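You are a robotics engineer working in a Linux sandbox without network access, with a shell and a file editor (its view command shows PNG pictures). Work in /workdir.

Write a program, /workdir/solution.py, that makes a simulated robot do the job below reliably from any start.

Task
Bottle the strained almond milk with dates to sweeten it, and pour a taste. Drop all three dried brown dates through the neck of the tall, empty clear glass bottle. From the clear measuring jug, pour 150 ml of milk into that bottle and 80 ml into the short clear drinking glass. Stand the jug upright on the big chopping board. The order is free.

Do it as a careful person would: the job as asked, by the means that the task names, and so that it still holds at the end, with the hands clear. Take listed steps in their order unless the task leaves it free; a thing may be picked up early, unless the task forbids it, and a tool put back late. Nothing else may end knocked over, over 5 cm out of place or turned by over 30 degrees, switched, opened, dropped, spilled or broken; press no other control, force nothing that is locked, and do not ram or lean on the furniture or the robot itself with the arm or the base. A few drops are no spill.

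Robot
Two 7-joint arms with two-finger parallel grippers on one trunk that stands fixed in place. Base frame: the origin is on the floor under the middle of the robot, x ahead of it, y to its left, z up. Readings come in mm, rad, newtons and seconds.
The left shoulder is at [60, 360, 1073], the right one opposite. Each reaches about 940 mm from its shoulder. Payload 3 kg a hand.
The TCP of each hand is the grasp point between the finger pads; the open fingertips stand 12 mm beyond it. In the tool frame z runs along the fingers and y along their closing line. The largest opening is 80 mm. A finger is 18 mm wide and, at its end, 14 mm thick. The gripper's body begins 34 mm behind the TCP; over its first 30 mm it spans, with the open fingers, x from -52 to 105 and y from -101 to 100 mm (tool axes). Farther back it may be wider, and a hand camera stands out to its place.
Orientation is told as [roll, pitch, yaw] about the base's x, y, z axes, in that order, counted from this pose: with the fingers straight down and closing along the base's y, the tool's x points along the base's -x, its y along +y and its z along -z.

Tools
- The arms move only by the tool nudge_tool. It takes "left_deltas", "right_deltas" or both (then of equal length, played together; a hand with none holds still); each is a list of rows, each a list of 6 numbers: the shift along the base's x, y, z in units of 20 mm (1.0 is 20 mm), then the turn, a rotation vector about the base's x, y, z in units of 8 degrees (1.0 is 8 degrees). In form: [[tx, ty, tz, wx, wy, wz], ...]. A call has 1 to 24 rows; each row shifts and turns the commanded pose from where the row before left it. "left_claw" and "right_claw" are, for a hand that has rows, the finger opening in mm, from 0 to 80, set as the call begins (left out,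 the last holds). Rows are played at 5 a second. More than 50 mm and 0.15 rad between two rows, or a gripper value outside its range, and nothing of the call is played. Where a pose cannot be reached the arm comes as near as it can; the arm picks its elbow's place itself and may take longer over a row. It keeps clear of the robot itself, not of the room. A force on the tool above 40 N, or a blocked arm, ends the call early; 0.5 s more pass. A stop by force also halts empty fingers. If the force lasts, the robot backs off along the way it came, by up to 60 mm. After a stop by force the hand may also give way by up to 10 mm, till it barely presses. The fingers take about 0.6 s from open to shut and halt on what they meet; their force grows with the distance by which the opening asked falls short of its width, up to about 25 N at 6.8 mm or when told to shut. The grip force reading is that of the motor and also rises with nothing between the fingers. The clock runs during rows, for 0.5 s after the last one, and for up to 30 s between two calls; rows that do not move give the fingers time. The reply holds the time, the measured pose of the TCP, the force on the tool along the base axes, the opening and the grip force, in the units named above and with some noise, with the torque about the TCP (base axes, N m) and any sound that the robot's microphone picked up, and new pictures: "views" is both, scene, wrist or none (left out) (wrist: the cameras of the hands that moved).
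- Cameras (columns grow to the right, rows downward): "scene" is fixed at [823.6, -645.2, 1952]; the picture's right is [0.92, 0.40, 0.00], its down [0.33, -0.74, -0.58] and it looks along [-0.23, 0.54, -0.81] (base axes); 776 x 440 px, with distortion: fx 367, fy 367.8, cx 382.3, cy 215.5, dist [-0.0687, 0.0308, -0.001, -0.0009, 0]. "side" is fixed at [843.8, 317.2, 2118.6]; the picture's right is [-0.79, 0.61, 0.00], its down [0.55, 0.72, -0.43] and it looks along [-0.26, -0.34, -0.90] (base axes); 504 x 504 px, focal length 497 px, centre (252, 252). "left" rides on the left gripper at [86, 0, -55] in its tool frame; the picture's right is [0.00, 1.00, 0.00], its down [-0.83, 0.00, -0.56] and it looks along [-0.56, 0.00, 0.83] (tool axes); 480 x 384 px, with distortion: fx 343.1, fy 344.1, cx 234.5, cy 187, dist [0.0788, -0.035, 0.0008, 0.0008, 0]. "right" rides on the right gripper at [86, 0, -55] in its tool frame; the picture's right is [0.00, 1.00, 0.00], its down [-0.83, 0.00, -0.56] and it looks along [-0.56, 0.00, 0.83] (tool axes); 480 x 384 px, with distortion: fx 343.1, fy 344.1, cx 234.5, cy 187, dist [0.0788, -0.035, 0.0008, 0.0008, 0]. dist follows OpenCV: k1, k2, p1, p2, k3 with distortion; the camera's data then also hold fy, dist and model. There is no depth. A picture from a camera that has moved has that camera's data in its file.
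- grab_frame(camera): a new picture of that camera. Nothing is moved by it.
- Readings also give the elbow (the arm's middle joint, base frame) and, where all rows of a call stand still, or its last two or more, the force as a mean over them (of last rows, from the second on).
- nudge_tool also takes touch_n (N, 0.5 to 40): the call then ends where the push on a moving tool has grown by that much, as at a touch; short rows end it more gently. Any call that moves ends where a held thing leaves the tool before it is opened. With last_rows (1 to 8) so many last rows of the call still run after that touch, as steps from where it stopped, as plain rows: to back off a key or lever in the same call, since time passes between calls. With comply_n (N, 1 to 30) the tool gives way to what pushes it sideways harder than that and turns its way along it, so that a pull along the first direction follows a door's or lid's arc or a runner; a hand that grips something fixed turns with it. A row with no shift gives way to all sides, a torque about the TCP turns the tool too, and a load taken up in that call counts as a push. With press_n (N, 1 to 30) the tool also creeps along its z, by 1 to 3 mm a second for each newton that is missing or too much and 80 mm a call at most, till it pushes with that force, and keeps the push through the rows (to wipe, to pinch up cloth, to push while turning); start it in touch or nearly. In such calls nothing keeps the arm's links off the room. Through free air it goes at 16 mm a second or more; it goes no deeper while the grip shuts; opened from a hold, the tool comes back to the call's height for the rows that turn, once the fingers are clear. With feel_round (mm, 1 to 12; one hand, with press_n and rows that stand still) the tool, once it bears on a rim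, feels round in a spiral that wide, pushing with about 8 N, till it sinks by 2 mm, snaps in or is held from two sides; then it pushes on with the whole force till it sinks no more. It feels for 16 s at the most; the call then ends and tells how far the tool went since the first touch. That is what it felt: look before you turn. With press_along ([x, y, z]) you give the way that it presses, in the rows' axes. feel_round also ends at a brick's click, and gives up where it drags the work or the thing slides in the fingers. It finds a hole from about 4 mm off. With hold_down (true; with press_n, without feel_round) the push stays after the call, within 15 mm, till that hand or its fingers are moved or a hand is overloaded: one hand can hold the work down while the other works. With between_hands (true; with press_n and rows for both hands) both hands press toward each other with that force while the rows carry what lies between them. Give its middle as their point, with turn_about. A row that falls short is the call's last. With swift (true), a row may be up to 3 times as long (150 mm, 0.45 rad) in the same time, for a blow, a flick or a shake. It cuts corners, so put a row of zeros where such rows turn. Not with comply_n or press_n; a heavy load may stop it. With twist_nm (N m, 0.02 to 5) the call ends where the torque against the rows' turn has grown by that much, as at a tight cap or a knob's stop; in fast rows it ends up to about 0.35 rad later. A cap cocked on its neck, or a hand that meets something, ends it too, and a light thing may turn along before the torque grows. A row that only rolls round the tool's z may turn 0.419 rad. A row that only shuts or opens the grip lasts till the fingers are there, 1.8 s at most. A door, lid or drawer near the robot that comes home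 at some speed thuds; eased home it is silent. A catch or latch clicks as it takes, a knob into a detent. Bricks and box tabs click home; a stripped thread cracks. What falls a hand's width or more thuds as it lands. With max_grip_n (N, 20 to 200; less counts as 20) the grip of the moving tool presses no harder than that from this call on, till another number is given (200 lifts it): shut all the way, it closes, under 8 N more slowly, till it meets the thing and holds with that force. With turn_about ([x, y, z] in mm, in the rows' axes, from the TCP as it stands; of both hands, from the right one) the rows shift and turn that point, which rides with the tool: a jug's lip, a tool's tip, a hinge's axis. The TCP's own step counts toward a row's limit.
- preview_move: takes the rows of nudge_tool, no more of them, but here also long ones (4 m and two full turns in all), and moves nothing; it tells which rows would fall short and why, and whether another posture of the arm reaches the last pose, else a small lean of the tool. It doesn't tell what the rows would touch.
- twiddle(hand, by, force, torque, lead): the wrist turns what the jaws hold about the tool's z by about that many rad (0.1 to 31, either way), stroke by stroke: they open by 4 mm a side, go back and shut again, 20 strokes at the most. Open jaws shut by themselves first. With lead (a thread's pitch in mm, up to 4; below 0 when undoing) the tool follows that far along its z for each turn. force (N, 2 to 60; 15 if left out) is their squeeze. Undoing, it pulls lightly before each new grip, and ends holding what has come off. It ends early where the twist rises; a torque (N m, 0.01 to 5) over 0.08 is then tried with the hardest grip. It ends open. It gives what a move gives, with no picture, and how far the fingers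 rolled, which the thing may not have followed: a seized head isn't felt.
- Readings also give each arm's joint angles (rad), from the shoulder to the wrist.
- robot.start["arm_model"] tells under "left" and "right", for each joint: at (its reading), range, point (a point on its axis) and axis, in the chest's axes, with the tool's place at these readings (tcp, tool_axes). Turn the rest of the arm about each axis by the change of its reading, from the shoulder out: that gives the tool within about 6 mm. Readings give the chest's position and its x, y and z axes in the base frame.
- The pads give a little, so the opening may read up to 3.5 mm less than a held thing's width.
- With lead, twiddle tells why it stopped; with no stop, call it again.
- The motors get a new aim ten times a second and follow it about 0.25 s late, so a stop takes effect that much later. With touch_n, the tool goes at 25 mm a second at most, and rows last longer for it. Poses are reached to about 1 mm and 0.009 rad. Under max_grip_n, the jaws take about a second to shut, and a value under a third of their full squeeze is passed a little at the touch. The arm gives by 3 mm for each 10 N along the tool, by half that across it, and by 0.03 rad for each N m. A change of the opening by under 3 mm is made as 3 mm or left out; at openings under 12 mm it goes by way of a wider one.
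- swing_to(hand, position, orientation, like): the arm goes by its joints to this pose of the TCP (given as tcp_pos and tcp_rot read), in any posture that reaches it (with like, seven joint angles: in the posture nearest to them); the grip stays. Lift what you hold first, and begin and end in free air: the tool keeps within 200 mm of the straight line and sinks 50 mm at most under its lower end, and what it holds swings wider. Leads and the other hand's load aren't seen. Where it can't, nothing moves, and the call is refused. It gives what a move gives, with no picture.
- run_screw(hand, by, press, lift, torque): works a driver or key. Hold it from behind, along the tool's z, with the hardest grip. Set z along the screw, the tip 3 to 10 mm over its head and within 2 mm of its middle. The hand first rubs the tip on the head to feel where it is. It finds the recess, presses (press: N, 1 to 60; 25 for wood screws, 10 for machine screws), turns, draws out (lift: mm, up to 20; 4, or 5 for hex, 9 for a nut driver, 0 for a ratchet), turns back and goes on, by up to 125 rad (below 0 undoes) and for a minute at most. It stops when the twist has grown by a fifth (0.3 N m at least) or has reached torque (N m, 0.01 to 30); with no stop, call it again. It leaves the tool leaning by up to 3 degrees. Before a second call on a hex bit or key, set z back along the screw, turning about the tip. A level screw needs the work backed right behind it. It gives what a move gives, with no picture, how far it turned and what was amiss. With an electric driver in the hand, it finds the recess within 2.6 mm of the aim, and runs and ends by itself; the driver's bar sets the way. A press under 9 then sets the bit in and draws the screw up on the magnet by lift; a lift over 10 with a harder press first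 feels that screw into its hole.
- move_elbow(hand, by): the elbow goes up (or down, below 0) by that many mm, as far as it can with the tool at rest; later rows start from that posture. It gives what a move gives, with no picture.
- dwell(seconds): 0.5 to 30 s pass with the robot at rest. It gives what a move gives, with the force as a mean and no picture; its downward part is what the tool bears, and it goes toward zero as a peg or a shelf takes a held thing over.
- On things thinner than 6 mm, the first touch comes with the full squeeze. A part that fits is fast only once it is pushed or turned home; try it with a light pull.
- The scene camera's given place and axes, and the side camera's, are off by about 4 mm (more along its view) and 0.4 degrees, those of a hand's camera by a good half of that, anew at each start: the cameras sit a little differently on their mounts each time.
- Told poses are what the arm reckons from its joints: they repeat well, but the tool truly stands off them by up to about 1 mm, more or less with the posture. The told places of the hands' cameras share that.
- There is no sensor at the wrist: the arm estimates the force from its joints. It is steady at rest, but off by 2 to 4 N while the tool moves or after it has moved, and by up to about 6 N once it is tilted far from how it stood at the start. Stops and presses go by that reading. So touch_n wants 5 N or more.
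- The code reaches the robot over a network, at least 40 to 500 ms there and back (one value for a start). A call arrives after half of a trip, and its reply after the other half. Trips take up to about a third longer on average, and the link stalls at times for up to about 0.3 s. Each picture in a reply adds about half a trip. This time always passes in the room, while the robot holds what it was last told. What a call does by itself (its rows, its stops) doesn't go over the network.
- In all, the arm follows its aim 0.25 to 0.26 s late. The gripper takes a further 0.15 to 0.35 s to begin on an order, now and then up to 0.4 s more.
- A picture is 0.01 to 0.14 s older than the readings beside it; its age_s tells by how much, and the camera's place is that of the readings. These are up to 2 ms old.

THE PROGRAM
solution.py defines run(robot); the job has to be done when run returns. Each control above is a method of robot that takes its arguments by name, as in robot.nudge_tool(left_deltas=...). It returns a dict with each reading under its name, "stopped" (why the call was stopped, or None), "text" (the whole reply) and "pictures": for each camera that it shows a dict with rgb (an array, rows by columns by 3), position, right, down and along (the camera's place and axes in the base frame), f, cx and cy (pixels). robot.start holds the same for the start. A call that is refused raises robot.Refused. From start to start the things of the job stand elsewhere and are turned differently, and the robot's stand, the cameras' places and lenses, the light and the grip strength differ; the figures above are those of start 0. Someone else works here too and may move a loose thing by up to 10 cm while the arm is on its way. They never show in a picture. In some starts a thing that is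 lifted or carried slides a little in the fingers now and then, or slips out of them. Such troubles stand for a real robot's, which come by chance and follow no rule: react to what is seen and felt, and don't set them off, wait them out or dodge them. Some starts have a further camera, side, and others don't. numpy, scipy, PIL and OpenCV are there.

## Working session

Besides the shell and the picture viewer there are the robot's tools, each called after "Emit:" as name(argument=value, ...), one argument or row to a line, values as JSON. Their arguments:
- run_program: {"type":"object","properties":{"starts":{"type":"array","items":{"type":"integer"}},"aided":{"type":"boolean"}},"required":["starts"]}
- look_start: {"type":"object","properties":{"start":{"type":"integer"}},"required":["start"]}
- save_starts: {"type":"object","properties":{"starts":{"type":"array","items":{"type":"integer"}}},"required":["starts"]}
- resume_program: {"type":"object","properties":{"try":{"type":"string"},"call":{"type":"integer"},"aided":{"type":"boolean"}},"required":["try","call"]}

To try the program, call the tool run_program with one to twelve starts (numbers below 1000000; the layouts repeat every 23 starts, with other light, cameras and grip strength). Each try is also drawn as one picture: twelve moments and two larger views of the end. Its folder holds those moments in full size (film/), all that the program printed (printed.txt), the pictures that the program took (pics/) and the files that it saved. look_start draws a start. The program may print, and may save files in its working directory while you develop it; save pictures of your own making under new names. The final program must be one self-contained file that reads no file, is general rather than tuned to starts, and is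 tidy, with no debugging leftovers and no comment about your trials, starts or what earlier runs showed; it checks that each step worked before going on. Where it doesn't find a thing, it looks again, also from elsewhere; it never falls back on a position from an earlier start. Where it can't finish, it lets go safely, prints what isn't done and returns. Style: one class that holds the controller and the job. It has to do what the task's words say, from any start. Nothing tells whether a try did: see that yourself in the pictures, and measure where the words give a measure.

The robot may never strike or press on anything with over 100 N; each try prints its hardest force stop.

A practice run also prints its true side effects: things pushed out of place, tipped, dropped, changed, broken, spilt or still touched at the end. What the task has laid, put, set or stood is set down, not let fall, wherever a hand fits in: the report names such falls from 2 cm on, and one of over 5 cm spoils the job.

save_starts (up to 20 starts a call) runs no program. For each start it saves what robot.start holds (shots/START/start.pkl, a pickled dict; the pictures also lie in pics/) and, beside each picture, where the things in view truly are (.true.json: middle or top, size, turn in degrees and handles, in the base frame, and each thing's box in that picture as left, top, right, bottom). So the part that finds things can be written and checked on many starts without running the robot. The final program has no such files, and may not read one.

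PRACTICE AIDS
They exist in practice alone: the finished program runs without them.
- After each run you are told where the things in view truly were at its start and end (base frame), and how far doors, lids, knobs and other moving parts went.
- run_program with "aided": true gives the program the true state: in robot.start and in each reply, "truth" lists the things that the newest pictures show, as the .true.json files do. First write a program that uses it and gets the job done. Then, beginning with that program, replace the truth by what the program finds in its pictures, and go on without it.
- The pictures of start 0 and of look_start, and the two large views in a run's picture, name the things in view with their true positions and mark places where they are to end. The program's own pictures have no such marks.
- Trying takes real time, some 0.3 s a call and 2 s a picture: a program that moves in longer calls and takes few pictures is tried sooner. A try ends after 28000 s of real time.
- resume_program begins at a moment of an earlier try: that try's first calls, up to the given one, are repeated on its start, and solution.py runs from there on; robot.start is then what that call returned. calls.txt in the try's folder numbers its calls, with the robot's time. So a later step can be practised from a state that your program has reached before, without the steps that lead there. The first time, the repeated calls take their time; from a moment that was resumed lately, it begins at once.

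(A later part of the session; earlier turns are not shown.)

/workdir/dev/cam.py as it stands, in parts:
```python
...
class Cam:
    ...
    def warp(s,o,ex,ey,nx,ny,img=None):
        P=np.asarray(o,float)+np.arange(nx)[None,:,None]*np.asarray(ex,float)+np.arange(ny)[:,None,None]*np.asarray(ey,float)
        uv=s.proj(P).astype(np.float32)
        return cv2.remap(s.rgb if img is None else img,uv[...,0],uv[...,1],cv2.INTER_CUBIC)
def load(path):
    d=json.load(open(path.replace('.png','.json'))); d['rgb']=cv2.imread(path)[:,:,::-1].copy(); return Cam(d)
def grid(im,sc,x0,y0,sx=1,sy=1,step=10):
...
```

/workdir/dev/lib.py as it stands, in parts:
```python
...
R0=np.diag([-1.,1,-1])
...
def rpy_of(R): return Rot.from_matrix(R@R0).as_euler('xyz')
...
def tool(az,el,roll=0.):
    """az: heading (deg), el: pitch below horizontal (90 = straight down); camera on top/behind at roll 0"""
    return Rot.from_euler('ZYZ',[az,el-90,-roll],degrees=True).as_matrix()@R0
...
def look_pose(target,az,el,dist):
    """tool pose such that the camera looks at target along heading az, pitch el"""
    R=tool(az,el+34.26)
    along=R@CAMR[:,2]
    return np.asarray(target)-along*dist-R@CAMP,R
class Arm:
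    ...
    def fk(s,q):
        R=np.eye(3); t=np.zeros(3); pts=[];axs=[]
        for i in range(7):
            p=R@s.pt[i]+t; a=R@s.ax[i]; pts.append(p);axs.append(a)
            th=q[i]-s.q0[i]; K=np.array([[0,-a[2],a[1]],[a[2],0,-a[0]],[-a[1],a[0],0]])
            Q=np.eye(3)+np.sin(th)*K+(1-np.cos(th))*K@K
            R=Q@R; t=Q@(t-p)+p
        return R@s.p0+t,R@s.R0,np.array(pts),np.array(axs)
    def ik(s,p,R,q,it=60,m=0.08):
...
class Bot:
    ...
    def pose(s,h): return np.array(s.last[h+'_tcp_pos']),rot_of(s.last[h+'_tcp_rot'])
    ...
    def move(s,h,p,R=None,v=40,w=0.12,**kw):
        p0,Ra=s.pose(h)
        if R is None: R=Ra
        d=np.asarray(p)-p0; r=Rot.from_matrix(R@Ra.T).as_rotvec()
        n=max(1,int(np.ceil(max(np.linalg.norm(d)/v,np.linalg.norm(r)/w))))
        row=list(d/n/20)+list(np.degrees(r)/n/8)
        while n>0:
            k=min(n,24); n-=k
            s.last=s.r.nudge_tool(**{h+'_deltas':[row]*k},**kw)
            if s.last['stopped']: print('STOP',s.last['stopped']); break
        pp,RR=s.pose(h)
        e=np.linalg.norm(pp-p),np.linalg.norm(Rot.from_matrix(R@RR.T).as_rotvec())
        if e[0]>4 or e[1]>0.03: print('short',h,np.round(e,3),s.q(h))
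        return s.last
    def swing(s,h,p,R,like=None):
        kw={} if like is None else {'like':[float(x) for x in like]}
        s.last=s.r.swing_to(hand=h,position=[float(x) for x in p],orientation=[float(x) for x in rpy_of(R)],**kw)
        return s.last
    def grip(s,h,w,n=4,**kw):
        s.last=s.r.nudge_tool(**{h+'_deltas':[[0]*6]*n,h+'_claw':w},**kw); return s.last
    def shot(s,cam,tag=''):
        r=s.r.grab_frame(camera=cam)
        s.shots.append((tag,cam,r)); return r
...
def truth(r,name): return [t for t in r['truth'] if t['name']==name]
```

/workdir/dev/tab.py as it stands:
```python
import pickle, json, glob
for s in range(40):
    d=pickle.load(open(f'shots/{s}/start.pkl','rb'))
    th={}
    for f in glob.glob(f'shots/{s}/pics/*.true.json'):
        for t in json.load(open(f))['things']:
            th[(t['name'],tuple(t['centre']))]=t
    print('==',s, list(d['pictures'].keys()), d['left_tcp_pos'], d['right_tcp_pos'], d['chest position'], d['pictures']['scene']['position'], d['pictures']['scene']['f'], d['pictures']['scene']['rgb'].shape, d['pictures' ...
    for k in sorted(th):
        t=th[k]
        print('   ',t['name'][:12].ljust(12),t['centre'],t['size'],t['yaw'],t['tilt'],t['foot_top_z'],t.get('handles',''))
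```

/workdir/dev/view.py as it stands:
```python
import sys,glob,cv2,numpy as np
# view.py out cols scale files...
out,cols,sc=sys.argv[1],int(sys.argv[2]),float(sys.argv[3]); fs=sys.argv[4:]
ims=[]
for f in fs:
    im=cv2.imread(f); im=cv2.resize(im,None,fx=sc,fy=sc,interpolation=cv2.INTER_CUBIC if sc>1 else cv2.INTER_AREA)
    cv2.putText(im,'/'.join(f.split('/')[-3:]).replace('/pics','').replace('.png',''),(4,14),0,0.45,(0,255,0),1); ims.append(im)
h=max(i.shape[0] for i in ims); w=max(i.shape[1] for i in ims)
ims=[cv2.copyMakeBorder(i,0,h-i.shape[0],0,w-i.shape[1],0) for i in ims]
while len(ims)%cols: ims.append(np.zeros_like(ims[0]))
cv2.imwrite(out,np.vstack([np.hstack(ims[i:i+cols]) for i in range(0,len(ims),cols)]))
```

View /workdir/runs/004_start21/film.png

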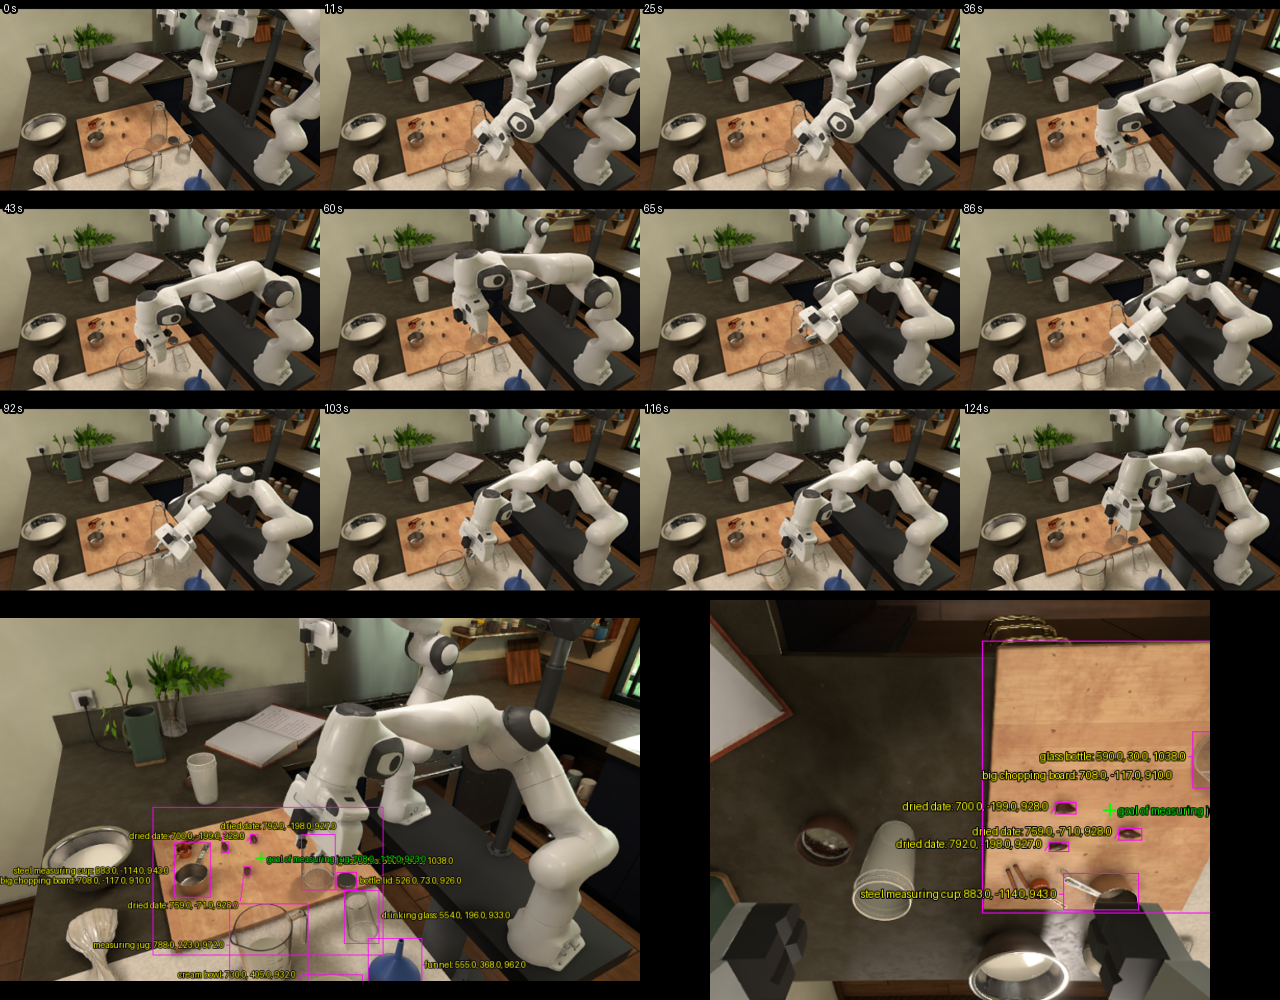

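```bash
cd /workdir; cat > dev/t1.py <<'E'
from cam import *
d='/workdir/runs/003_start2/pics/'
sc=4
def side(n,ctr,top,H,W=120):
    c=load(d+n+'_left.png'); v=np.array(ctr,float)-c.p[:2]; v/=np.linalg.norm(v); e=np.array([-v[1],v[0],0])
    im=c.warp(np.r_[ctr,900+top]-e*W/2,e/sc,[0,0,-1/sc],W*sc,H*sc); print(c.p)
    return grid(im,sc,-W//2,top,1,-1)
def top(n,ctr,z,W=120):
    c=load(d+n+'_left.png')
    return grid(c.warp([ctr[0]-W/2,ctr[1]-W/2,z],[0,1/sc,0],[1/sc,0,0],W*sc,W*sc),sc,-W//2,-W//2)
a=side('020',[592,-55],280,300)
b=np.vstack([side('010',[586,187],140,180),top('006',[586,187],1009)])
c=np.vstack([side('015',[586,187],140,180),top('017',[592,-55],1156)])
e=np.vstack([top('003',[586,187],1009),top('003',[586,187],910),np.zeros((240,480,3),np.uint8)])
cv2.imwrite('/workdir/dev/v.png',np.hstack([a,b,c,e])[:,:,::-1])
E
cd dev; python3 t1.py; cd ..; ls runs/004_start21/pics/*left.png; python3 dev/view.py dev/v2.png 4 1 $(ls runs/004_start21/pics/*left.png | sed -n '2p;4p;5p;9p')
```

```text
[ 479.5  254.1 1249.3]
[ 392.7  190.6 1160.7]
[ 392.7  349.6 1171. ]
runs/004_start21/pics/000_left.png
runs/004_start21/pics/007_left.png
runs/004_start21/pics/013_left.png
runs/004_start21/pics/027_left.png
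runs/004_start21/pics/033_left.png
runs/004_start21/pics/047_left.png
runs/004_start21/pics/053_left.png
runs/004_start21/pics/067_left.png
runs/004_start21/pics/073_left.png
```

View /workdir/dev/v.png

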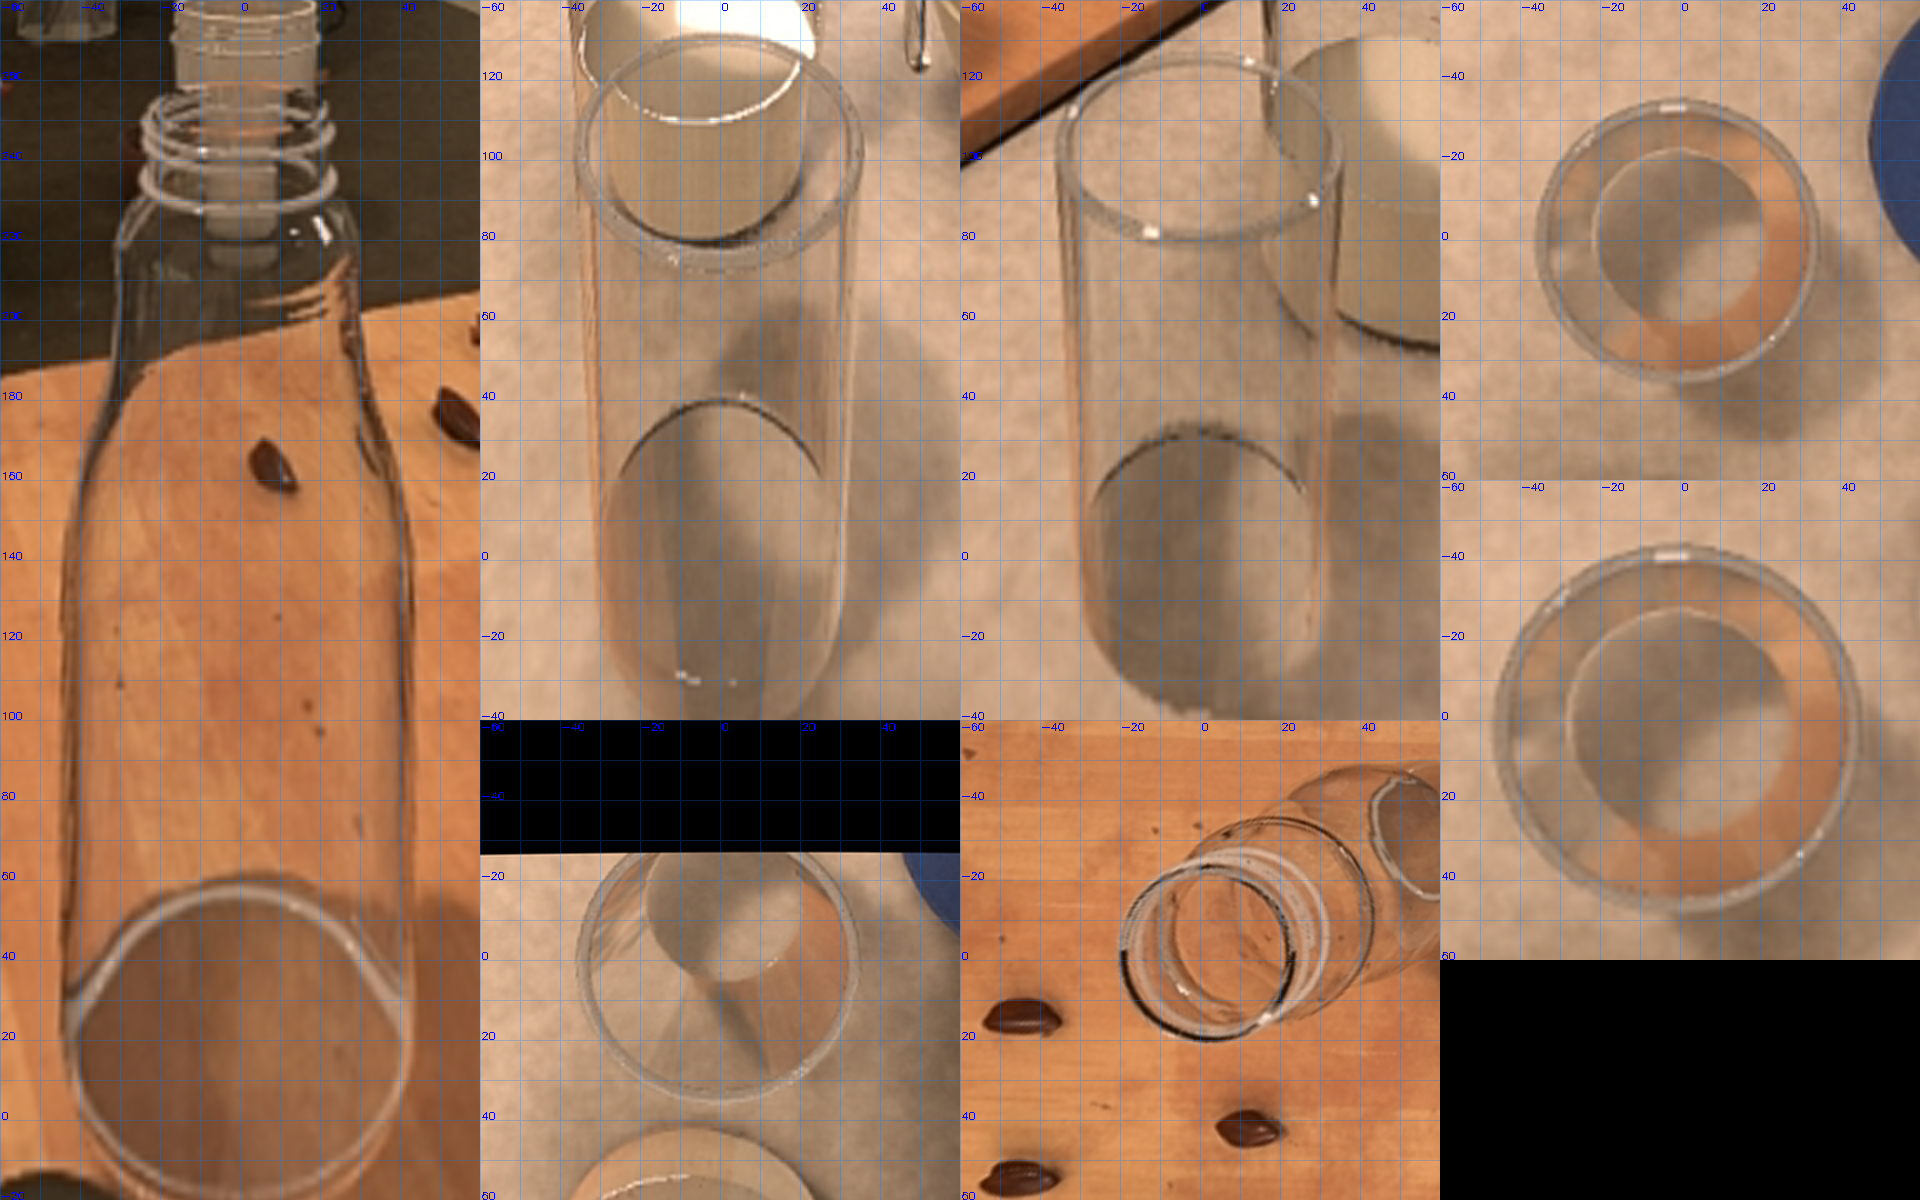

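View /workdir/dev/v2.png

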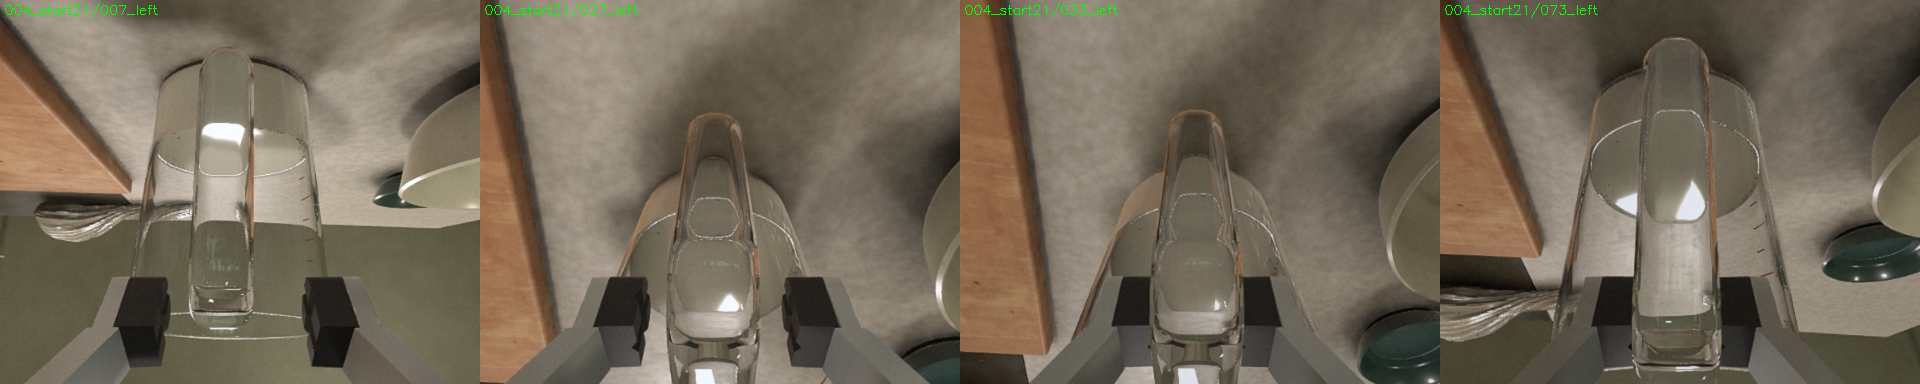

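```bash
cd /workdir
cat > dev/plan1.py <<'E'
from lib import *
import json,glob,time
def layout(s):
    th={}
    for f in glob.glob(f'/workdir/shots/{s}/pics/*.true.json'):
        for t in json.load(open(f))['things']: th.setdefault(t['name'],{})[tuple(t['centre'])]=t
    return {k:list(v.values()) for k,v in th.items()}
def jugpose(az,tilt): return Rot.from_euler('ZY',[az,tilt],degrees=True).as_matrix()
SP=np.array([70,0,142.]); G=np.array([-76,0,128.])
def pour_pose(tip,az,tilt):
    Rj=jugpose(az,tilt); return np.asarray(tip)+Rj@(G-SP),Rj@R0
if __name__=='__main__':
    st=pickle.load(open('/workdir/shots/0/start.pkl','rb')); arm=Arm(st,'left')
    rng=np.random.default_rng(0)
    for name,tip in [('bottle',[589,28,1168]),('bottle5',[679,-239,1168]),('glass',[544,203,1025]),('glass5',[382,275,1025]),('glass15',[670,233,1025])]:
        print(name)
        for az in range(-210,120,30):
            best=None
            for k in range(12):
                q=np.array([0.3,0,0,1.6,0,1.6,np.clip(np.radians(az+20),-3.4,1.9)])+rng.normal(size=7)*[.6,.3,.6,.3,.5,.3,.1]
                qs=[];ok=True
                for tilt in range(25,90,10):
                    p,R=pour_pose(np.array(tip)+[0,0,max(0,65-tilt)*2],az,tilt)
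                    q,ok=arm.ik(p,R,q)
                    if not ok: break
                    qs.append(q)
                if not ok: continue
                qs=np.array(qs); m=min((qs-arm.rng[:,0]).min(),(arm.rng[:,1]-qs).min()); L=np.abs(np.diff(qs,axis=0)).max(1).sum()
                sc=min(m,0.4)-0.3*L
                if best is None or sc>best[0]: best=(sc,m,L,qs,arm.fk(qs[-1])[2])
            if best: print('  ',az,'margin %.2f L %.2f'%best[1:3],best[3][0].round(1),best[3][-1].round(1),'E',best[4][3].round(),'W',best[4][4].round())
E
cd dev; time python3 plan1.py
```

```text
bottle
   -180 margin 0.83 L 1.71 [ 0.1  0.6  0.7  0.9 -0.6  1.4 -2.5] [-0.1 -0.2  0.7  2.  -1.8  0.5 -1.2] E [  77.  310. 1395.] W [ 413.  109. 1366.]
   -150 margin 0.79 L 0.86 [-0.2  0.9  1.8  1.  -1.6  1.9 -1.9] [-0.6  0.6  1.7  1.9 -2.   1.8 -1.4] E [ 245.  378. 1342.] W [ 392.   14. 1347.]
   -120 margin 1.09 L 0.86 [ 1.2  0.4 -1.   1.2 -0.1  1.6 -1.8] [ 1.7  0.6 -1.1  1.5 -1.   1.6 -1.4] E [ 111.  153. 1321.] W [ 424.  -83. 1342.]
   -90 margin 0.50 L 0.74 [-1.6 -0.6  1.6  1.3  0.2  1.8 -1.5] [-1.9 -1.2  1.6  0.6 -0.4  2.2 -1.8] E [ 243.  113. 1184.] W [ 504. -153. 1307.]
   30 margin 0.50 L 0.72 [0.1 0.2 0.6 1.2 0.3 1.8 1.3] [-0.   0.8  0.7  0.8  1.   2.2  1.6] E [ 340.  319. 1236.] W [ 700.  194. 1330.]
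   60 margin 0.47 L 0.90 [ 1.2  0.4 -0.8  1.1  0.7  1.7  1.6] [ 0.8  0.3 -0.7  1.5  1.6  2.   1.3] E [ 215.  277. 1349.] W [ 604.  224. 1352.]
bottle5
glass
   -180 margin 0.40 L 2.36 [ 0.9  0.  -0.6  2.  -0.1  0.7 -2.8] [ 0.7 -0.4 -0.3  2.5 -2.5  0.6 -0.7] E [  36.  410. 1395.] W [ 371.  258. 1256.]
   -150 margin 0.36 L 1.12 [-1.4 -0.4  1.4  2.   0.2  0.8 -2.6] [-1.  -1.4  1.4  2.6  0.3  0.  -2.1] E [ -26.   54. 1151.] W [ 348.  175. 1140.]
   -120 margin 0.82 L 0.60 [ 1.7 -0.5 -1.3  2.  -0.9  1.4 -1.4] [ 1.6 -0.1 -0.9  2.2 -1.4  1.7 -0.9] E [ 124.  327. 1392.] W [ 395.   87. 1239.]
   -90 margin 0.95 L 0.64 [ 0.9 -0.2 -0.6  2.1 -0.6  1.4 -1.2] [ 1.   0.3 -0.4  1.8 -1.1  2.  -0.9] E [ 168.  245. 1359.] W [ 474.   28. 1240.]
   -60 margin 0.70 L 0.85 [ 0.7 -0.3 -0.4  2.1 -0.4  1.6 -0.7] [ 0.8  0.5 -0.3  1.4 -0.8  2.4 -0.9] E [ 234.  208. 1304.] W [ 573.   18. 1243.]
   -30 margin 0.33 L 1.32 [ 1.  -0.4 -0.6  2.1 -0.2  1.8 -0. ] [ 0.8  0.8 -0.6  1.  -0.4  2.8 -0.8] E [ 295.  198. 1232.] W [ 663.   60. 1248.]
   0 margin 0.38 L 1.15 [-0.1 -0.3  0.4  2.1  0.2  1.7  0.2] [-0.1  0.8  0.4  1.1  0.5  2.7  0.7] E [ 334.  347. 1250.] W [ 718.  263. 1252.]
   30 margin 0.79 L 0.80 [-0.2 -0.3  0.5  2.1  0.4  1.6  0.8] [-0.3  0.5  0.4  1.5  0.8  2.3  0.9] E [ 277.  388. 1316.] W [ 661.  350. 1242.]
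   60 margin 0.86 L 0.61 [-0.4 -0.3  0.8  2.1  0.6  1.4  1.2] [-0.5  0.2  0.5  1.9  1.1  1.9  0.9] E [ 198.  395. 1367.] W [ 570.  390. 1239.]
   90 margin 0.35 L 1.01 [-0.5 -0.2  0.9  2.   0.6  1.1  1.7] [-0.6 -0.1  0.5  2.3  1.5  1.6  0.9] E [ 114.  347. 1395.] W [ 473.  378. 1239.]
glass5
   -120 margin 0.32 L 0.56 [ 1.2 -1.  -0.8  2.5 -1.   1.6 -1.4] [ 1.2 -0.6 -0.3  2.7 -1.4  1.9 -0.9] E [  37.  468. 1381.] W [ 235.  158. 1241.]
   -90 margin 0.50 L 0.65 [ 0.6 -0.8 -0.4  2.5 -0.7  1.6 -1.1] [ 0.6 -0.2  0.1  2.4 -1.   2.1 -0.8] E [  55.  349. 1399.] W [ 320.  101. 1250.]
   -60 margin 0.47 L 0.83 [ 0.2 -0.8 -0.1  2.6 -0.4  1.7 -0.8] [ 0.2 -0.   0.4  2.1 -0.7  2.4 -0.6] E [ 123.  314. 1390.] W [ 428.  102. 1262.]
   -30 margin 0.48 L 0.99 [ 0.3 -0.9 -0.1  2.6 -0.2  1.9 -0.3] [ 0.3  0.1  0.1  1.9 -0.2  2.6 -0.2] E [ 171.  317. 1377.] W [ 522.  173. 1273.]
   0 margin 0.47 L 0.86 [ 1.4 -1.3 -0.7  2.5 -0.3  1.9  1.1] [ 1.9 -0.9 -1.5  2.   0.2  2.3  1.1] E [ 227.  561. 1269.] W [ 558.  355. 1224.]
   30 margin 0.48 L 0.83 [ 0.1 -0.8  0.2  2.6  0.4  1.7  0.8] [ 0.1 -0.  -0.2  2.1  0.7  2.4  0.6] E [ 139.  368. 1390.] W [ 509.  401. 1262.]
   60 margin 0.50 L 0.67 [-0.  -0.8  0.3  2.5  0.6  1.5  1.2] [-0.  -0.2 -0.2  2.4  1.   2.1  0.8] E [  61.  378. 1399.] W [ 415.  457. 1249.]
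   90 margin 0.32 L 0.59 [-0.6 -0.9  0.7  2.5  1.   1.6  1.4] [-0.5 -0.6  0.2  2.7  1.3  1.9  0.9] E [ -20.  295. 1383.] W [ 312.  450. 1241.]
glass15
   -180 margin 0.23 L 2.04 [ 2.5 -0.8 -1.8  1.4 -1.   1.2 -2.5] [ 1.6 -0.2 -1.4  2.2 -2.6  0.6 -0.6] E [ 144.  400. 1386.] W [ 497.  283. 1259.]
   -150 margin 0.89 L 1.42 [-0.3  0.4  0.5  1.5 -0.5  1.  -2.2] [-0.   0.   0.4  2.1 -1.9  1.  -0.9] E [ 142.  332. 1388.] W [ 484.  205. 1242.]
   -120 margin 1.12 L 0.98 [-0.5  0.3  0.7  1.6 -0.7  1.2 -1.7] [-0.1  0.3  0.6  1.9 -1.6  1.6 -1. ] E [ 208.  323. 1362.] W [ 517.  119. 1233.]
   -90 margin 1.06 L 0.66 [ 0.8  0.2 -0.8  1.7 -0.3  1.3 -1.5] [ 1.1  0.7 -0.9  1.5 -0.9  1.7 -1.2] E [ 219.  171. 1287.] W [ 588.   56. 1220.]
   -60 margin 0.59 L 1.10 [ 0.9  0.1 -0.8  1.7 -0.3  1.6 -0.9] [ 0.8  1.1 -0.8  0.7 -0.7  2.4 -1.4] E [ 326.  191. 1160.] W [ 684.   35. 1202.]
   60 margin 0.69 L 0.64 [-0.6  0.2  1.   1.7  0.2  1.4  1.4] [-0.7  0.8  1.   1.4  0.7  1.8  1.3] E [ 300.  485. 1256.] W [ 686.  428. 1213.]
   90 margin 0.42 L 0.98 [ 0.7  0.3 -0.5  1.6  0.6  1.2  1.7] [ 0.3  0.3 -0.5  1.8  1.5  1.7  1. ] E [ 227.  344. 1354.] W [ 595.  409. 1233.]
real	0m5.391s
user	0m5.419s
sys	0m0.085s
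```

```bash
cd /workdir; cat >> dev/lib.py <<'E'
def jugpose(az,tilt): return Rot.from_euler('ZY',[az,tilt],degrees=True).as_matrix()
SP=np.array([70,0,142.]); G=np.array([-75,0,128.])
def pour_pose(tip,az,tilt):
    Rj=jugpose(az,tilt); return np.asarray(tip)+Rj@(G-SP),Rj@R0
def path(b,h,poses,**kw):
    p0,Ra=b.pose(h); rows=[]
    for p,R in poses:
        rows.append(list((p-p0)/20)+list(np.degrees(Rot.from_matrix(R@Ra.T).as_rotvec())/8)); p0,Ra=p,R
    for i in range(0,len(rows),24):
        b.last=b.r.nudge_tool(**{h+'_deltas':rows[i:i+24]},**kw)
        if b.last['stopped']: print('STOP',b.last['stopped']); break
    return b.last
def st(b,h='left'):
    r=b.last; return f"t={r['time_s']} p={r[h+'_tcp_pos']} r={r[h+'_tcp_rot']} F={r.get(h+'_mean force',r[h+'_wrist_force'])} T={r[h+'_torque']} w={r[h+'_width']} q={r[h+'_joint angles']} "+' '.join(l for l in r['text'].split('\n') if 'sound' in l or 'hear' in l)
E
cat dev/lib.py > solution.py; cat >> solution.py <<'E'
def run(robot):
    b=Bot(robot); arm=Arm(robot.start,'left')
    def jug(c='right'):
        r=b.shot(c); t=truth(r,'measuring jug'); print('   jug',[{k:v for k,v in x.items() if k not in('size','name')} for x in t]); return t[0] if t else None
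    B=np.array([589,28,1156.])
    p,R=look_pose(B-[0,0,70],90,25,400); print(p)
    b.move('right',[450,-350,1400]); b.move('right',p,R); print(st(b,'right'))
    t=jug('side'); a=np.radians(t['yaw']); u=np.array([np.cos(a),np.sin(a),0]); ax=np.array(t['centre'])-17*u; ax[2]=900
    az=t['yaw']+180; Rj=jugpose(az,0); R=Rj@R0; p=ax+Rj@G
    b.move('left',p+[0,0,200],R,left_claw=50); print(st(b))
    b.move('left',p+[0,0,40],R); b.move('left',p,R,v=10); b.grip('left',0,6); print(st(b)); b.shot('left')
    edge=np.array([46,0,0]); 
    path(b,'left',[(ax+Rj@edge+jugpose(az,t)@(G-edge)+[0,0,t*0.2],jugpose(az,t)@R0) for t in range(3,31,3)]); print(st(b)); jug()
    p,R=b.pose('left'); b.move('left',p+[-40,0,290],R,v=25); print(st(b)); jug(); b.shot('left')
    tip=B+[0,0,100]
    p0=b.pose('left')[0]; p1=pour_pose(tip,-150,30)[0]
    path(b,'left',[(p0+(p1-p0)*k,jugpose(az+(-150-az)*k,30)@R0) for k in np.linspace(0,1,24)[1:]]); print(st(b)); jug()
    h=np.array([np.cos(np.radians(-150)),np.sin(np.radians(-150)),0])
    tip=B-6*h+[0,0,14]
    path(b,'left',[pour_pose(tip+[0,0,86*(1-k)],-150,30+25*k) for k in np.linspace(0,1,15)[1:]]); print(st(b)); jug()
    for t in range(57,77,2):
        path(b,'left',[pour_pose(tip,-150,t-1),pour_pose(tip,-150,t)]); print(t,st(b)); jug()
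        b.last=robot.dwell(seconds=3); print(t,st(b)); b.shot('right')
    b.shot('left'); b.shot('scene')
    path(b,'left',[pour_pose(tip+[0,0,86*(k)],-150,75-45*k) for k in np.linspace(0,1,15)[1:]]); print(st(b)); jug()
E
```

```text
(no output)
```

Emit:
run_program(
  starts=[21],
  aided=true,
)

```text
start 21: the program crashed; ended at 18 s after 14 calls; force stops 0; side effects: measuring jug is still touched; picture: runs/005_start21/film.png
truly, at the start (base frame, mm): dried date middle [700.0, -199.0, 928.0], turned 90.0 degrees; glass bottle middle [589.0, 28.0, 1038.0], turned 90.0 degrees; dried date middle [792.0, -198.0, 927.0], turned 91.0 degrees; dried date middle [759.0, -71.0, 928.0], turned 90.0 degrees; measuring jug middle [747.0, 218.0, 972.0], turned -175.0 degrees; drinking glass middle [509.0, 162.0, 955.0], turned 2.0 degrees; big chopping board middle [708.0, -117.0, 910.0], turned 90.0 degrees
truly, at the end (base frame, mm): dried date middle [700.0, -199.0, 928.0], turned 90.0 degrees; glass bottle middle [589.0, 28.0, 1038.0], turned 90.0 degrees; dried date middle [792.0, -198.0, 927.0], turned 91.0 degrees; dried date middle [759.0, -71.0, 928.0], turned 90.0 degrees; measuring jug middle [772.0, 222.0, 1006.0], turned -175.0 degrees; drinking glass middle [509.0, 162.0, 955.0], turned 2.0 degrees; big chopping board middle [708.0, -117.0, 910.0], turned 90.0 degrees; cream bowl middle [730.0, 405.0, 932.0], turned 90.0 degrees; funnel middle [555.0, 368.0, 962.0], turned 90.0 degrees; bottle lid middle [526.0, 73.0, 926.0], turned 90.0 degrees; date dish middle [925.0, 455.0, 914.0], turned 90.0 degrees; steel measuring cup middle [883.0, -114.0, 943.0], turned -121.0 degrees; kitchen scale middle [780.0, 610.0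, 909.0], turned 90.0 degrees; blender cup middle [781.0, -516.0, 984.0], turned 90.0 degrees; cinnamon stick middle [878.0, -261.0, 925.0], turned 27.0 degrees; cinnamon stick middle [892.0, -278.0, 925.0], turned 20.0 degrees
truly, parts that move: hanging ring turns from -80 (shut) to 80 (open) degrees: -0 at the start, -0 to -0 on the way, -0 at the end
[ 589.         -232.51282635 1251.72588002]
t=4.8 p=[588.6, -232.2, 1251.3] r=[-0.002, -0.536, 1.576] F=[-2.0, -0.6, -0.3] T=[0.31, 0.0, 0.03] w=80.0 q=[0.363, -0.105, -0.29, 1.798, 0.51, 1.424, -1.573] 
   jug [{'centre': [747.0, 218.0, 972.0], 'yaw': -175.0, 'tilt': 0, 'foot_top_z': [900.0, 1045.0], 'handles': [[667.0, 210.0, 980.0]]}]
t=8.1 p=[689.4, 214.0, 1228.0] r=[-0.002, 0.0, 0.084] F=[-0.5, -0.9, 2.6] T=[0.09, -0.14, -0.05] w=50.0 q=[0.339, 0.312, -0.143, 1.251, 0.045, 1.581, 0.288] 
t=13.5 p=[689.0, 212.7, 1027.5] r=[-0.002, -0.004, 0.084] F=[-2.65, -1.19, 4.2] T=[0.07, -0.16, -0.08] w=21.8 q=[0.339, 0.332, -0.122, 1.74, 0.047, 1.068, 0.284] 
t=16.0 p=[741.4, 218.8, 1066.3] r=[0.0, 0.374, 0.091] F=[-0.3, 0.0, -5.5] T=[-0.02, 0.01, 0.0] w=21.8 q=[0.199, 1.011, -0.096, 0.466, 0.18, 2.028, 0.274] 
   jug [{'centre': [776.0, 222.0, 994.0], 'yaw': -175.0, 'tilt': 22, 'foot_top_z': [894.0, 1093.0], 'handles': [[704.0, 215.0, 1030.0]]}]
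short left [2.80003e+02 7.00000e-03] [ 0.194  0.948 -0.059  0.548  0.145  2.002  0.276]
t=17.2 p=[738.0, 218.4, 1078.7] r=[0.002, 0.367, 0.091] F=[-1.2, 0.0, -3.7] T=[-0.05, -0.06, 0.02] w=21.8 q=[0.194, 0.948, -0.059, 0.548, 0.145, 2.002, 0.276] 
   jug [{'centre': [772.0, 222.0, 1006.0], 'yaw': -175.0, 'tilt': 21, 'foot_top_z': [906.0, 1105.0], 'handles': [[701.0, 215.0, 1042.0]]}]
Traceback (most recent call last):
  File "solution.py", line 104, in run
    path(b,'left',[(p0+(p1-p0)*k,jugpose(az+(-150-az)*k,30)@R0) for k in np.linspace(0,1,24)[1:]]); print(st(b)); jug()
    ~~~~^^^^^^^^^^^^^^^^^^^^^^^^^^^^^^^^^^^^^^^^^^^^^^^^^^^^^^^^^^^^^^^^^^^^^^^^^^^^^^^^^^^^^^^^^^
  File "solution.py", line 83, in path
    b.last=b.r.nudge_tool(**{h+'_deltas':rows[i:i+24]},**kw)
           ~~~~~~~~~~~~~~^^^^^^^^^^^^^^^^^^^^^^^^^^^^^^^^^^^
Refused: row 1 steps farther than a row can; nothing moved
```

```bash
cd /workdir; python3 - <<'E'
s=open('dev/lib.py').read()
s=s.replace("""        p0,Ra=s.pose(h)
        if R is None: R=Ra""","""        p0,Ra=s.cmd[h]
        if R is None: R=Ra
        s.cmd[h]=(np.array(p,float),R)""")
s=s.replace("""            if s.last['stopped']: print('STOP',s.last['stopped']); break""","""            if s.last['stopped']: print('STOP',s.last['stopped']); s.cmd[h]=s.pose(h); break""")
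s=s.replace("print('short',h,np.round(e,3),s.q(h))","print('short',h,np.round(e,3),s.q(h),[l for l in s.last['text'].split('\\n') if not l.startswith(('left_','right_','chest','time'))])")
s=s.replace("""orientation=[float(x) for x in rpy_of(R)],**kw)
""","""orientation=[float(x) for x in rpy_of(R)],**kw); s.cmd[h]=(np.array(p,float),R)
""")
s=s.replace("p0,Ra=b.pose(h); rows=[]","p0,Ra=b.cmd[h]; rows=[]; b.cmd[h]=poses[-1]")
s=s.replace("print('STOP',b.last['stopped']); break","print('STOP',b.last['stopped']); b.cmd[h]=b.pose(h); break")
open('dev/lib.py','w').write(s)
E
cat dev/lib.py > solution.py; cat >> solution.py <<'E'
def run(robot):
    b=Bot(robot); arm=Arm(robot.start,'left')
    b.move('right',[400,-400,1400])
    def jug():
        r=b.shot('side'); t=truth(r,'measuring jug')[0]; print('   jug',t['centre'],t['tilt'],t['yaw'],t['foot_top_z']); return t
    first=True
    for lean,rad,z,g in [(0,78,128,200),(0,78,128,20),(0,71,128,20),(0,71,132,20),(0,71,123,20),(10,69,128,20),(10,69,124,20),(20,70,127,20),(-15,76,130,20),(0,85,122,20)]:
        t=jug(); a=np.radians(t['yaw']); u=np.array([np.cos(a),np.sin(a),0]); ax=np.array(t['centre'])-17*u; ax[2]=900
        R=tool(t['yaw']+180,90-lean); p=ax+rad*u+[0,0,z]
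        if first: b.move('left',p+[0,0,150],R,left_claw=44); first=False
        b.move('left',p-R[:,2]*45,R,left_claw=44)
        b.move('left',p,R,v=10)
        r=b.grip('left',0,8,max_grip_n=g); print((lean,rad,z,g),'grip',r['left_width'],r['left_finger_force'],r['left_wrist_force'],r['left_torque'])
        r=b.move('left',p+[0,0,30],R,v=5)
        b.last=r=robot.dwell(seconds=1); print('   lift',r['left_tcp_rot'],r['left_width'],r['left_finger_force'],r['left_wrist_force'],r['left_torque'])
        jug()
        r=robot.dwell(seconds=15); jug()
        b.move('left',p,R,v=5); b.grip('left',44); b.move('left',p-R[:,2]*45,R)
E
```

```text
(no output)
```

Emit:
run_program(
  starts=[21],
  aided=true,
)

```text
start 21: the program ran to its end; ended at 316 s after 122 calls; force stops 0; side effects: none; picture: runs/006_start21/film.png
truly, at the start (base frame, mm): dried date middle [700.0, -199.0, 928.0], turned 90.0 degrees; glass bottle middle [589.0, 28.0, 1038.0], turned 90.0 degrees; dried date middle [792.0, -198.0, 927.0], turned 91.0 degrees; dried date middle [759.0, -71.0, 928.0], turned 90.0 degrees; measuring jug middle [747.0, 218.0, 972.0], turned -175.0 degrees; drinking glass middle [509.0, 162.0, 955.0], turned 2.0 degrees; big chopping board middle [708.0, -117.0, 910.0], turned 90.0 degrees
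truly, at the end (base frame, mm): dried date middle [700.0, -199.0, 928.0], turned 90.0 degrees; glass bottle middle [589.0, 28.0, 1038.0], turned 90.0 degrees; dried date middle [792.0, -198.0, 927.0], turned 91.0 degrees; dried date middle [759.0, -71.0, 928.0], turned 90.0 degrees; measuring jug middle [696.0, 225.0, 972.0], turned 179.0 degrees; drinking glass middle [509.0, 162.0, 955.0], turned 2.0 degrees; big chopping board middle [708.0, -117.0, 910.0], turned 90.0 degrees; funnel middle [555.0, 368.0, 962.0], turned 90.0 degrees; bottle lid middle [526.0, 73.0, 926.0], turned 90.0 degrees; cream bowl middle [730.0, 405.0, 932.0], turned 90.0 degrees; date dish middle [925.0, 455.0, 914.0], turned 90.0 degrees; almond jar lid middle [530.0, 640.0, 1034.0], turned 90.0 degrees; steel measuring cup middle [883.0, -114.0, 943.0], turned -121.0 degrees; almond jar middle [530.0, 640.0, 969.0], turned 90.0 degrees; kitchen scale middle [780.0, 610.0, 909.0], turned 90.0 degrees
truly, parts that move: hanging ring turns from -80 (shut) to 80 (open) degrees: -0 at the start, -0 to -0 on the way, -0 at the end

   lift [0.002, 0.0, 0.087] 21.8 21.9 [0.0, -0.6, -3.7] [0.01, 0.24, -0.03]
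   jug [735.0, 220.0, 983.0] 6 -175.0 [901.0, 1065.0]
   jug [734.0, 220.0, 983.0] 7 -175.0 [899.0, 1066.0]
short left [13.02   0.026] [ 0.326  0.318 -0.112  1.73   0.031  1.072  0.293] ["left joints allow a turn about the tool's z of: [4.014, -1.92]"]
   jug [743.0, 220.0, 972.0] 0 -175.0 [900.0, 1045.0]
(0, 71, 132, 20) grip 21.8 19.7 [-1.4, -1.9, 3.3] [0.18, -0.27, -0.1]
   lift [0.002, 0.007, 0.087] 21.8 20.2 [0.4, 0.0, -5.2] [-0.02, 0.18, -0.06]
   jug [732.0, 220.0, 994.0] 10 -175.0 [907.0, 1081.0]
   jug [731.0, 220.0, 994.0] 10 -175.0 [907.0, 1081.0]
   jug [742.0, 220.0, 972.0] 0 -175.0 [900.0, 1045.0]
(0, 71, 123, 20) grip 1.9 19.2 [-0.3, 0.2, 2.4] [-0.05, 0.01, -0.05]
   lift [0.0, 0.007, 0.084] 0.7 39.4 [-1.3, 0.4, -5.4] [-0.07, 0.15, -0.05]
   jug [737.0, 220.0, 1002.0] 5 -176.0 [922.0, 1081.0]
   jug [737.0, 220.0, 1002.0] 5 -176.0 [922.0, 1082.0]
   jug [740.0, 215.0, 972.0] 0 -172.0 [900.0, 1045.0]
(10, 69, 128, 20) grip 21.8 19.1 [-1.2, 0.8, 0.8] [-0.06, -0.12, 0.0]
   lift [0.002, -0.17, 0.138] 21.8 18.5 [-0.7, -0.1, -3.9] [0.1, 0.13, -0.02]
   jug [739.0, 216.0, 1002.0] 1 -172.0 [928.0, 1076.0]
   jug [739.0, 216.0, 1002.0] 1 -172.0 [928.0, 1076.0]
   jug [740.0, 216.0, 972.0] 0 -172.0 [900.0, 1045.0]
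(10, 69, 124, 20) grip 3.6 19.4 [-0.2, 0.0, 1.0] [-0.03, -0.12, -0.03]
   lift [0.0, -0.17, 0.138] 3.5 19.6 [-1.4, 0.2, -5.3] [0.01, 0.05, 0.01]
   jug [740.0, 217.0, 1004.0] 1 -173.0 [930.0, 1079.0]
   jug [740.0, 217.0, 1004.0] 2 -173.0 [929.0, 1079.0]
   jug [697.0, 227.0, 994.0] 33 176.0 [881.0, 1108.0]
(20, 70, 127, 20) grip 22.0 19.7 [-1.1, -1.2, 1.4] [0.15, -0.21, 0.15]
   lift [-0.002, -0.345, -0.07] 21.8 18.7 [-0.4, -2.0, -4.9] [0.35, 0.17, 0.12]
   jug [696.0, 228.0, 1000.0] 2 176.0 [924.0, 1077.0]
   jug [696.0, 228.0, 1000.0] 2 176.0 [923.0, 1077.0]
   jug [697.0, 224.0, 972.0] 0 179.0 [900.0, 1045.0]
(-15, 76, 130, 20) grip 21.8 19.8 [1.2, 0.7, 0.6] [-0.04, 0.09, -0.08]
   lift [0.002, 0.265, -0.018] 21.8 20.0 [-0.2, 1.1, -3.3] [-0.21, 0.05, 0.0]
   jug [678.0, 225.0, 987.0] 16 179.0 [893.0, 1080.0]
   jug [678.0, 225.0, 987.0] 16 179.0 [893.0, 1080.0]
   jug [697.0, 224.0, 972.0] 0 179.0 [900.0, 1045.0]
(0, 85, 122, 20) grip 21.7 20.3 [-1.6, 0.6, 1.2] [-0.01, -0.15, 0.09]
   lift [0.0, 0.0, -0.017] 21.7 19.9 [0.3, -2.2, -1.3] [0.22, 0.01, -0.1]
   jug [681.0, 224.0, 986.0] 14 179.0 [894.0, 1078.0]
   jug [681.0, 224.0, 986.0] 14 179.0 [894.0, 1078.0]
```

```bash
cd /workdir
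python3 - <<'E'
s=open('dev/lib.py').read()
s=s.replace("G=np.array([-75,0,128.])","G=np.array([-69.5,0,130.]); RG=tool(0,75)").replace("Rj@(G-SP),Rj@R0","Rj@(G-SP),Rj@RG")
open('dev/lib.py','w').write(s)
E
cat dev/lib.py > solution.py; cat >> solution.py <<'E'
def run(robot):
    b=Bot(robot); arm=Arm(robot.start,'left')
    def jug(c='right'):
        r=b.shot(c); t=truth(r,'measuring jug'); print('   jug',[{k:v for k,v in x.items() if k not in('size','name')} for x in t]); return t[0] if t else None
    B=np.array([589,28,1156.])
    p,R=look_pose(B-[0,0,70],90,25,400); print(p)
    b.move('right',[450,-350,1400]); b.move('right',p,R); print(st(b,'right'))
    t=jug('side'); a=np.radians(t['yaw']); u=np.array([np.cos(a),np.sin(a),0]); ax=np.array(t['centre'])-17*u; ax[2]=900
    az=t['yaw']+180; Rj=jugpose(az,0); R=Rj@RG; p=ax+Rj@G
    b.move('left',p+[0,0,200],R,left_claw=50); print(st(b))
    b.move('left',p-R[:,2]*45,R); b.move('left',p,R,v=10); b.grip('left',0,6); print(st(b)); b.shot('left')
    b.move('left',p+[0,0,30],R,v=10); b.move('left',p+[-90,0,290],R,v=25); print(st(b)); jug(); b.shot('left')
    tip=B+[0,0,140]
    p0=b.pose('left')[0]; p1=pour_pose(tip,-150,30)[0]
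    path(b,'left',[(p0+(p1-p0)*k,jugpose(az+(-150-az)*k,30*k*k)@RG) for k in np.linspace(0,1,25)[1:]]); print(st(b)); jug()
    h=np.array([np.cos(np.radians(-150)),np.sin(np.radians(-150)),0])
    tip=B-6*h+[0,0,14]
    path(b,'left',[pour_pose(tip+[0,0,126*(1-k)],-150,30+25*k) for k in np.linspace(0,1,15)[1:]]); print(st(b)); jug()
    for t in range(57,77,2):
        path(b,'left',[pour_pose(tip,-150,t-1),pour_pose(tip,-150,t)]); print(t,st(b)); jug()
        b.last=robot.dwell(seconds=3); print(t,st(b)); b.shot('right')
    b.shot('left'); b.shot('scene')
    path(b,'left',[pour_pose(tip+[0,0,126*(k)],-150,75-45*k) for k in np.linspace(0,1,15)[1:]]); print(st(b)); jug()
E
```

```text
(no output)
```

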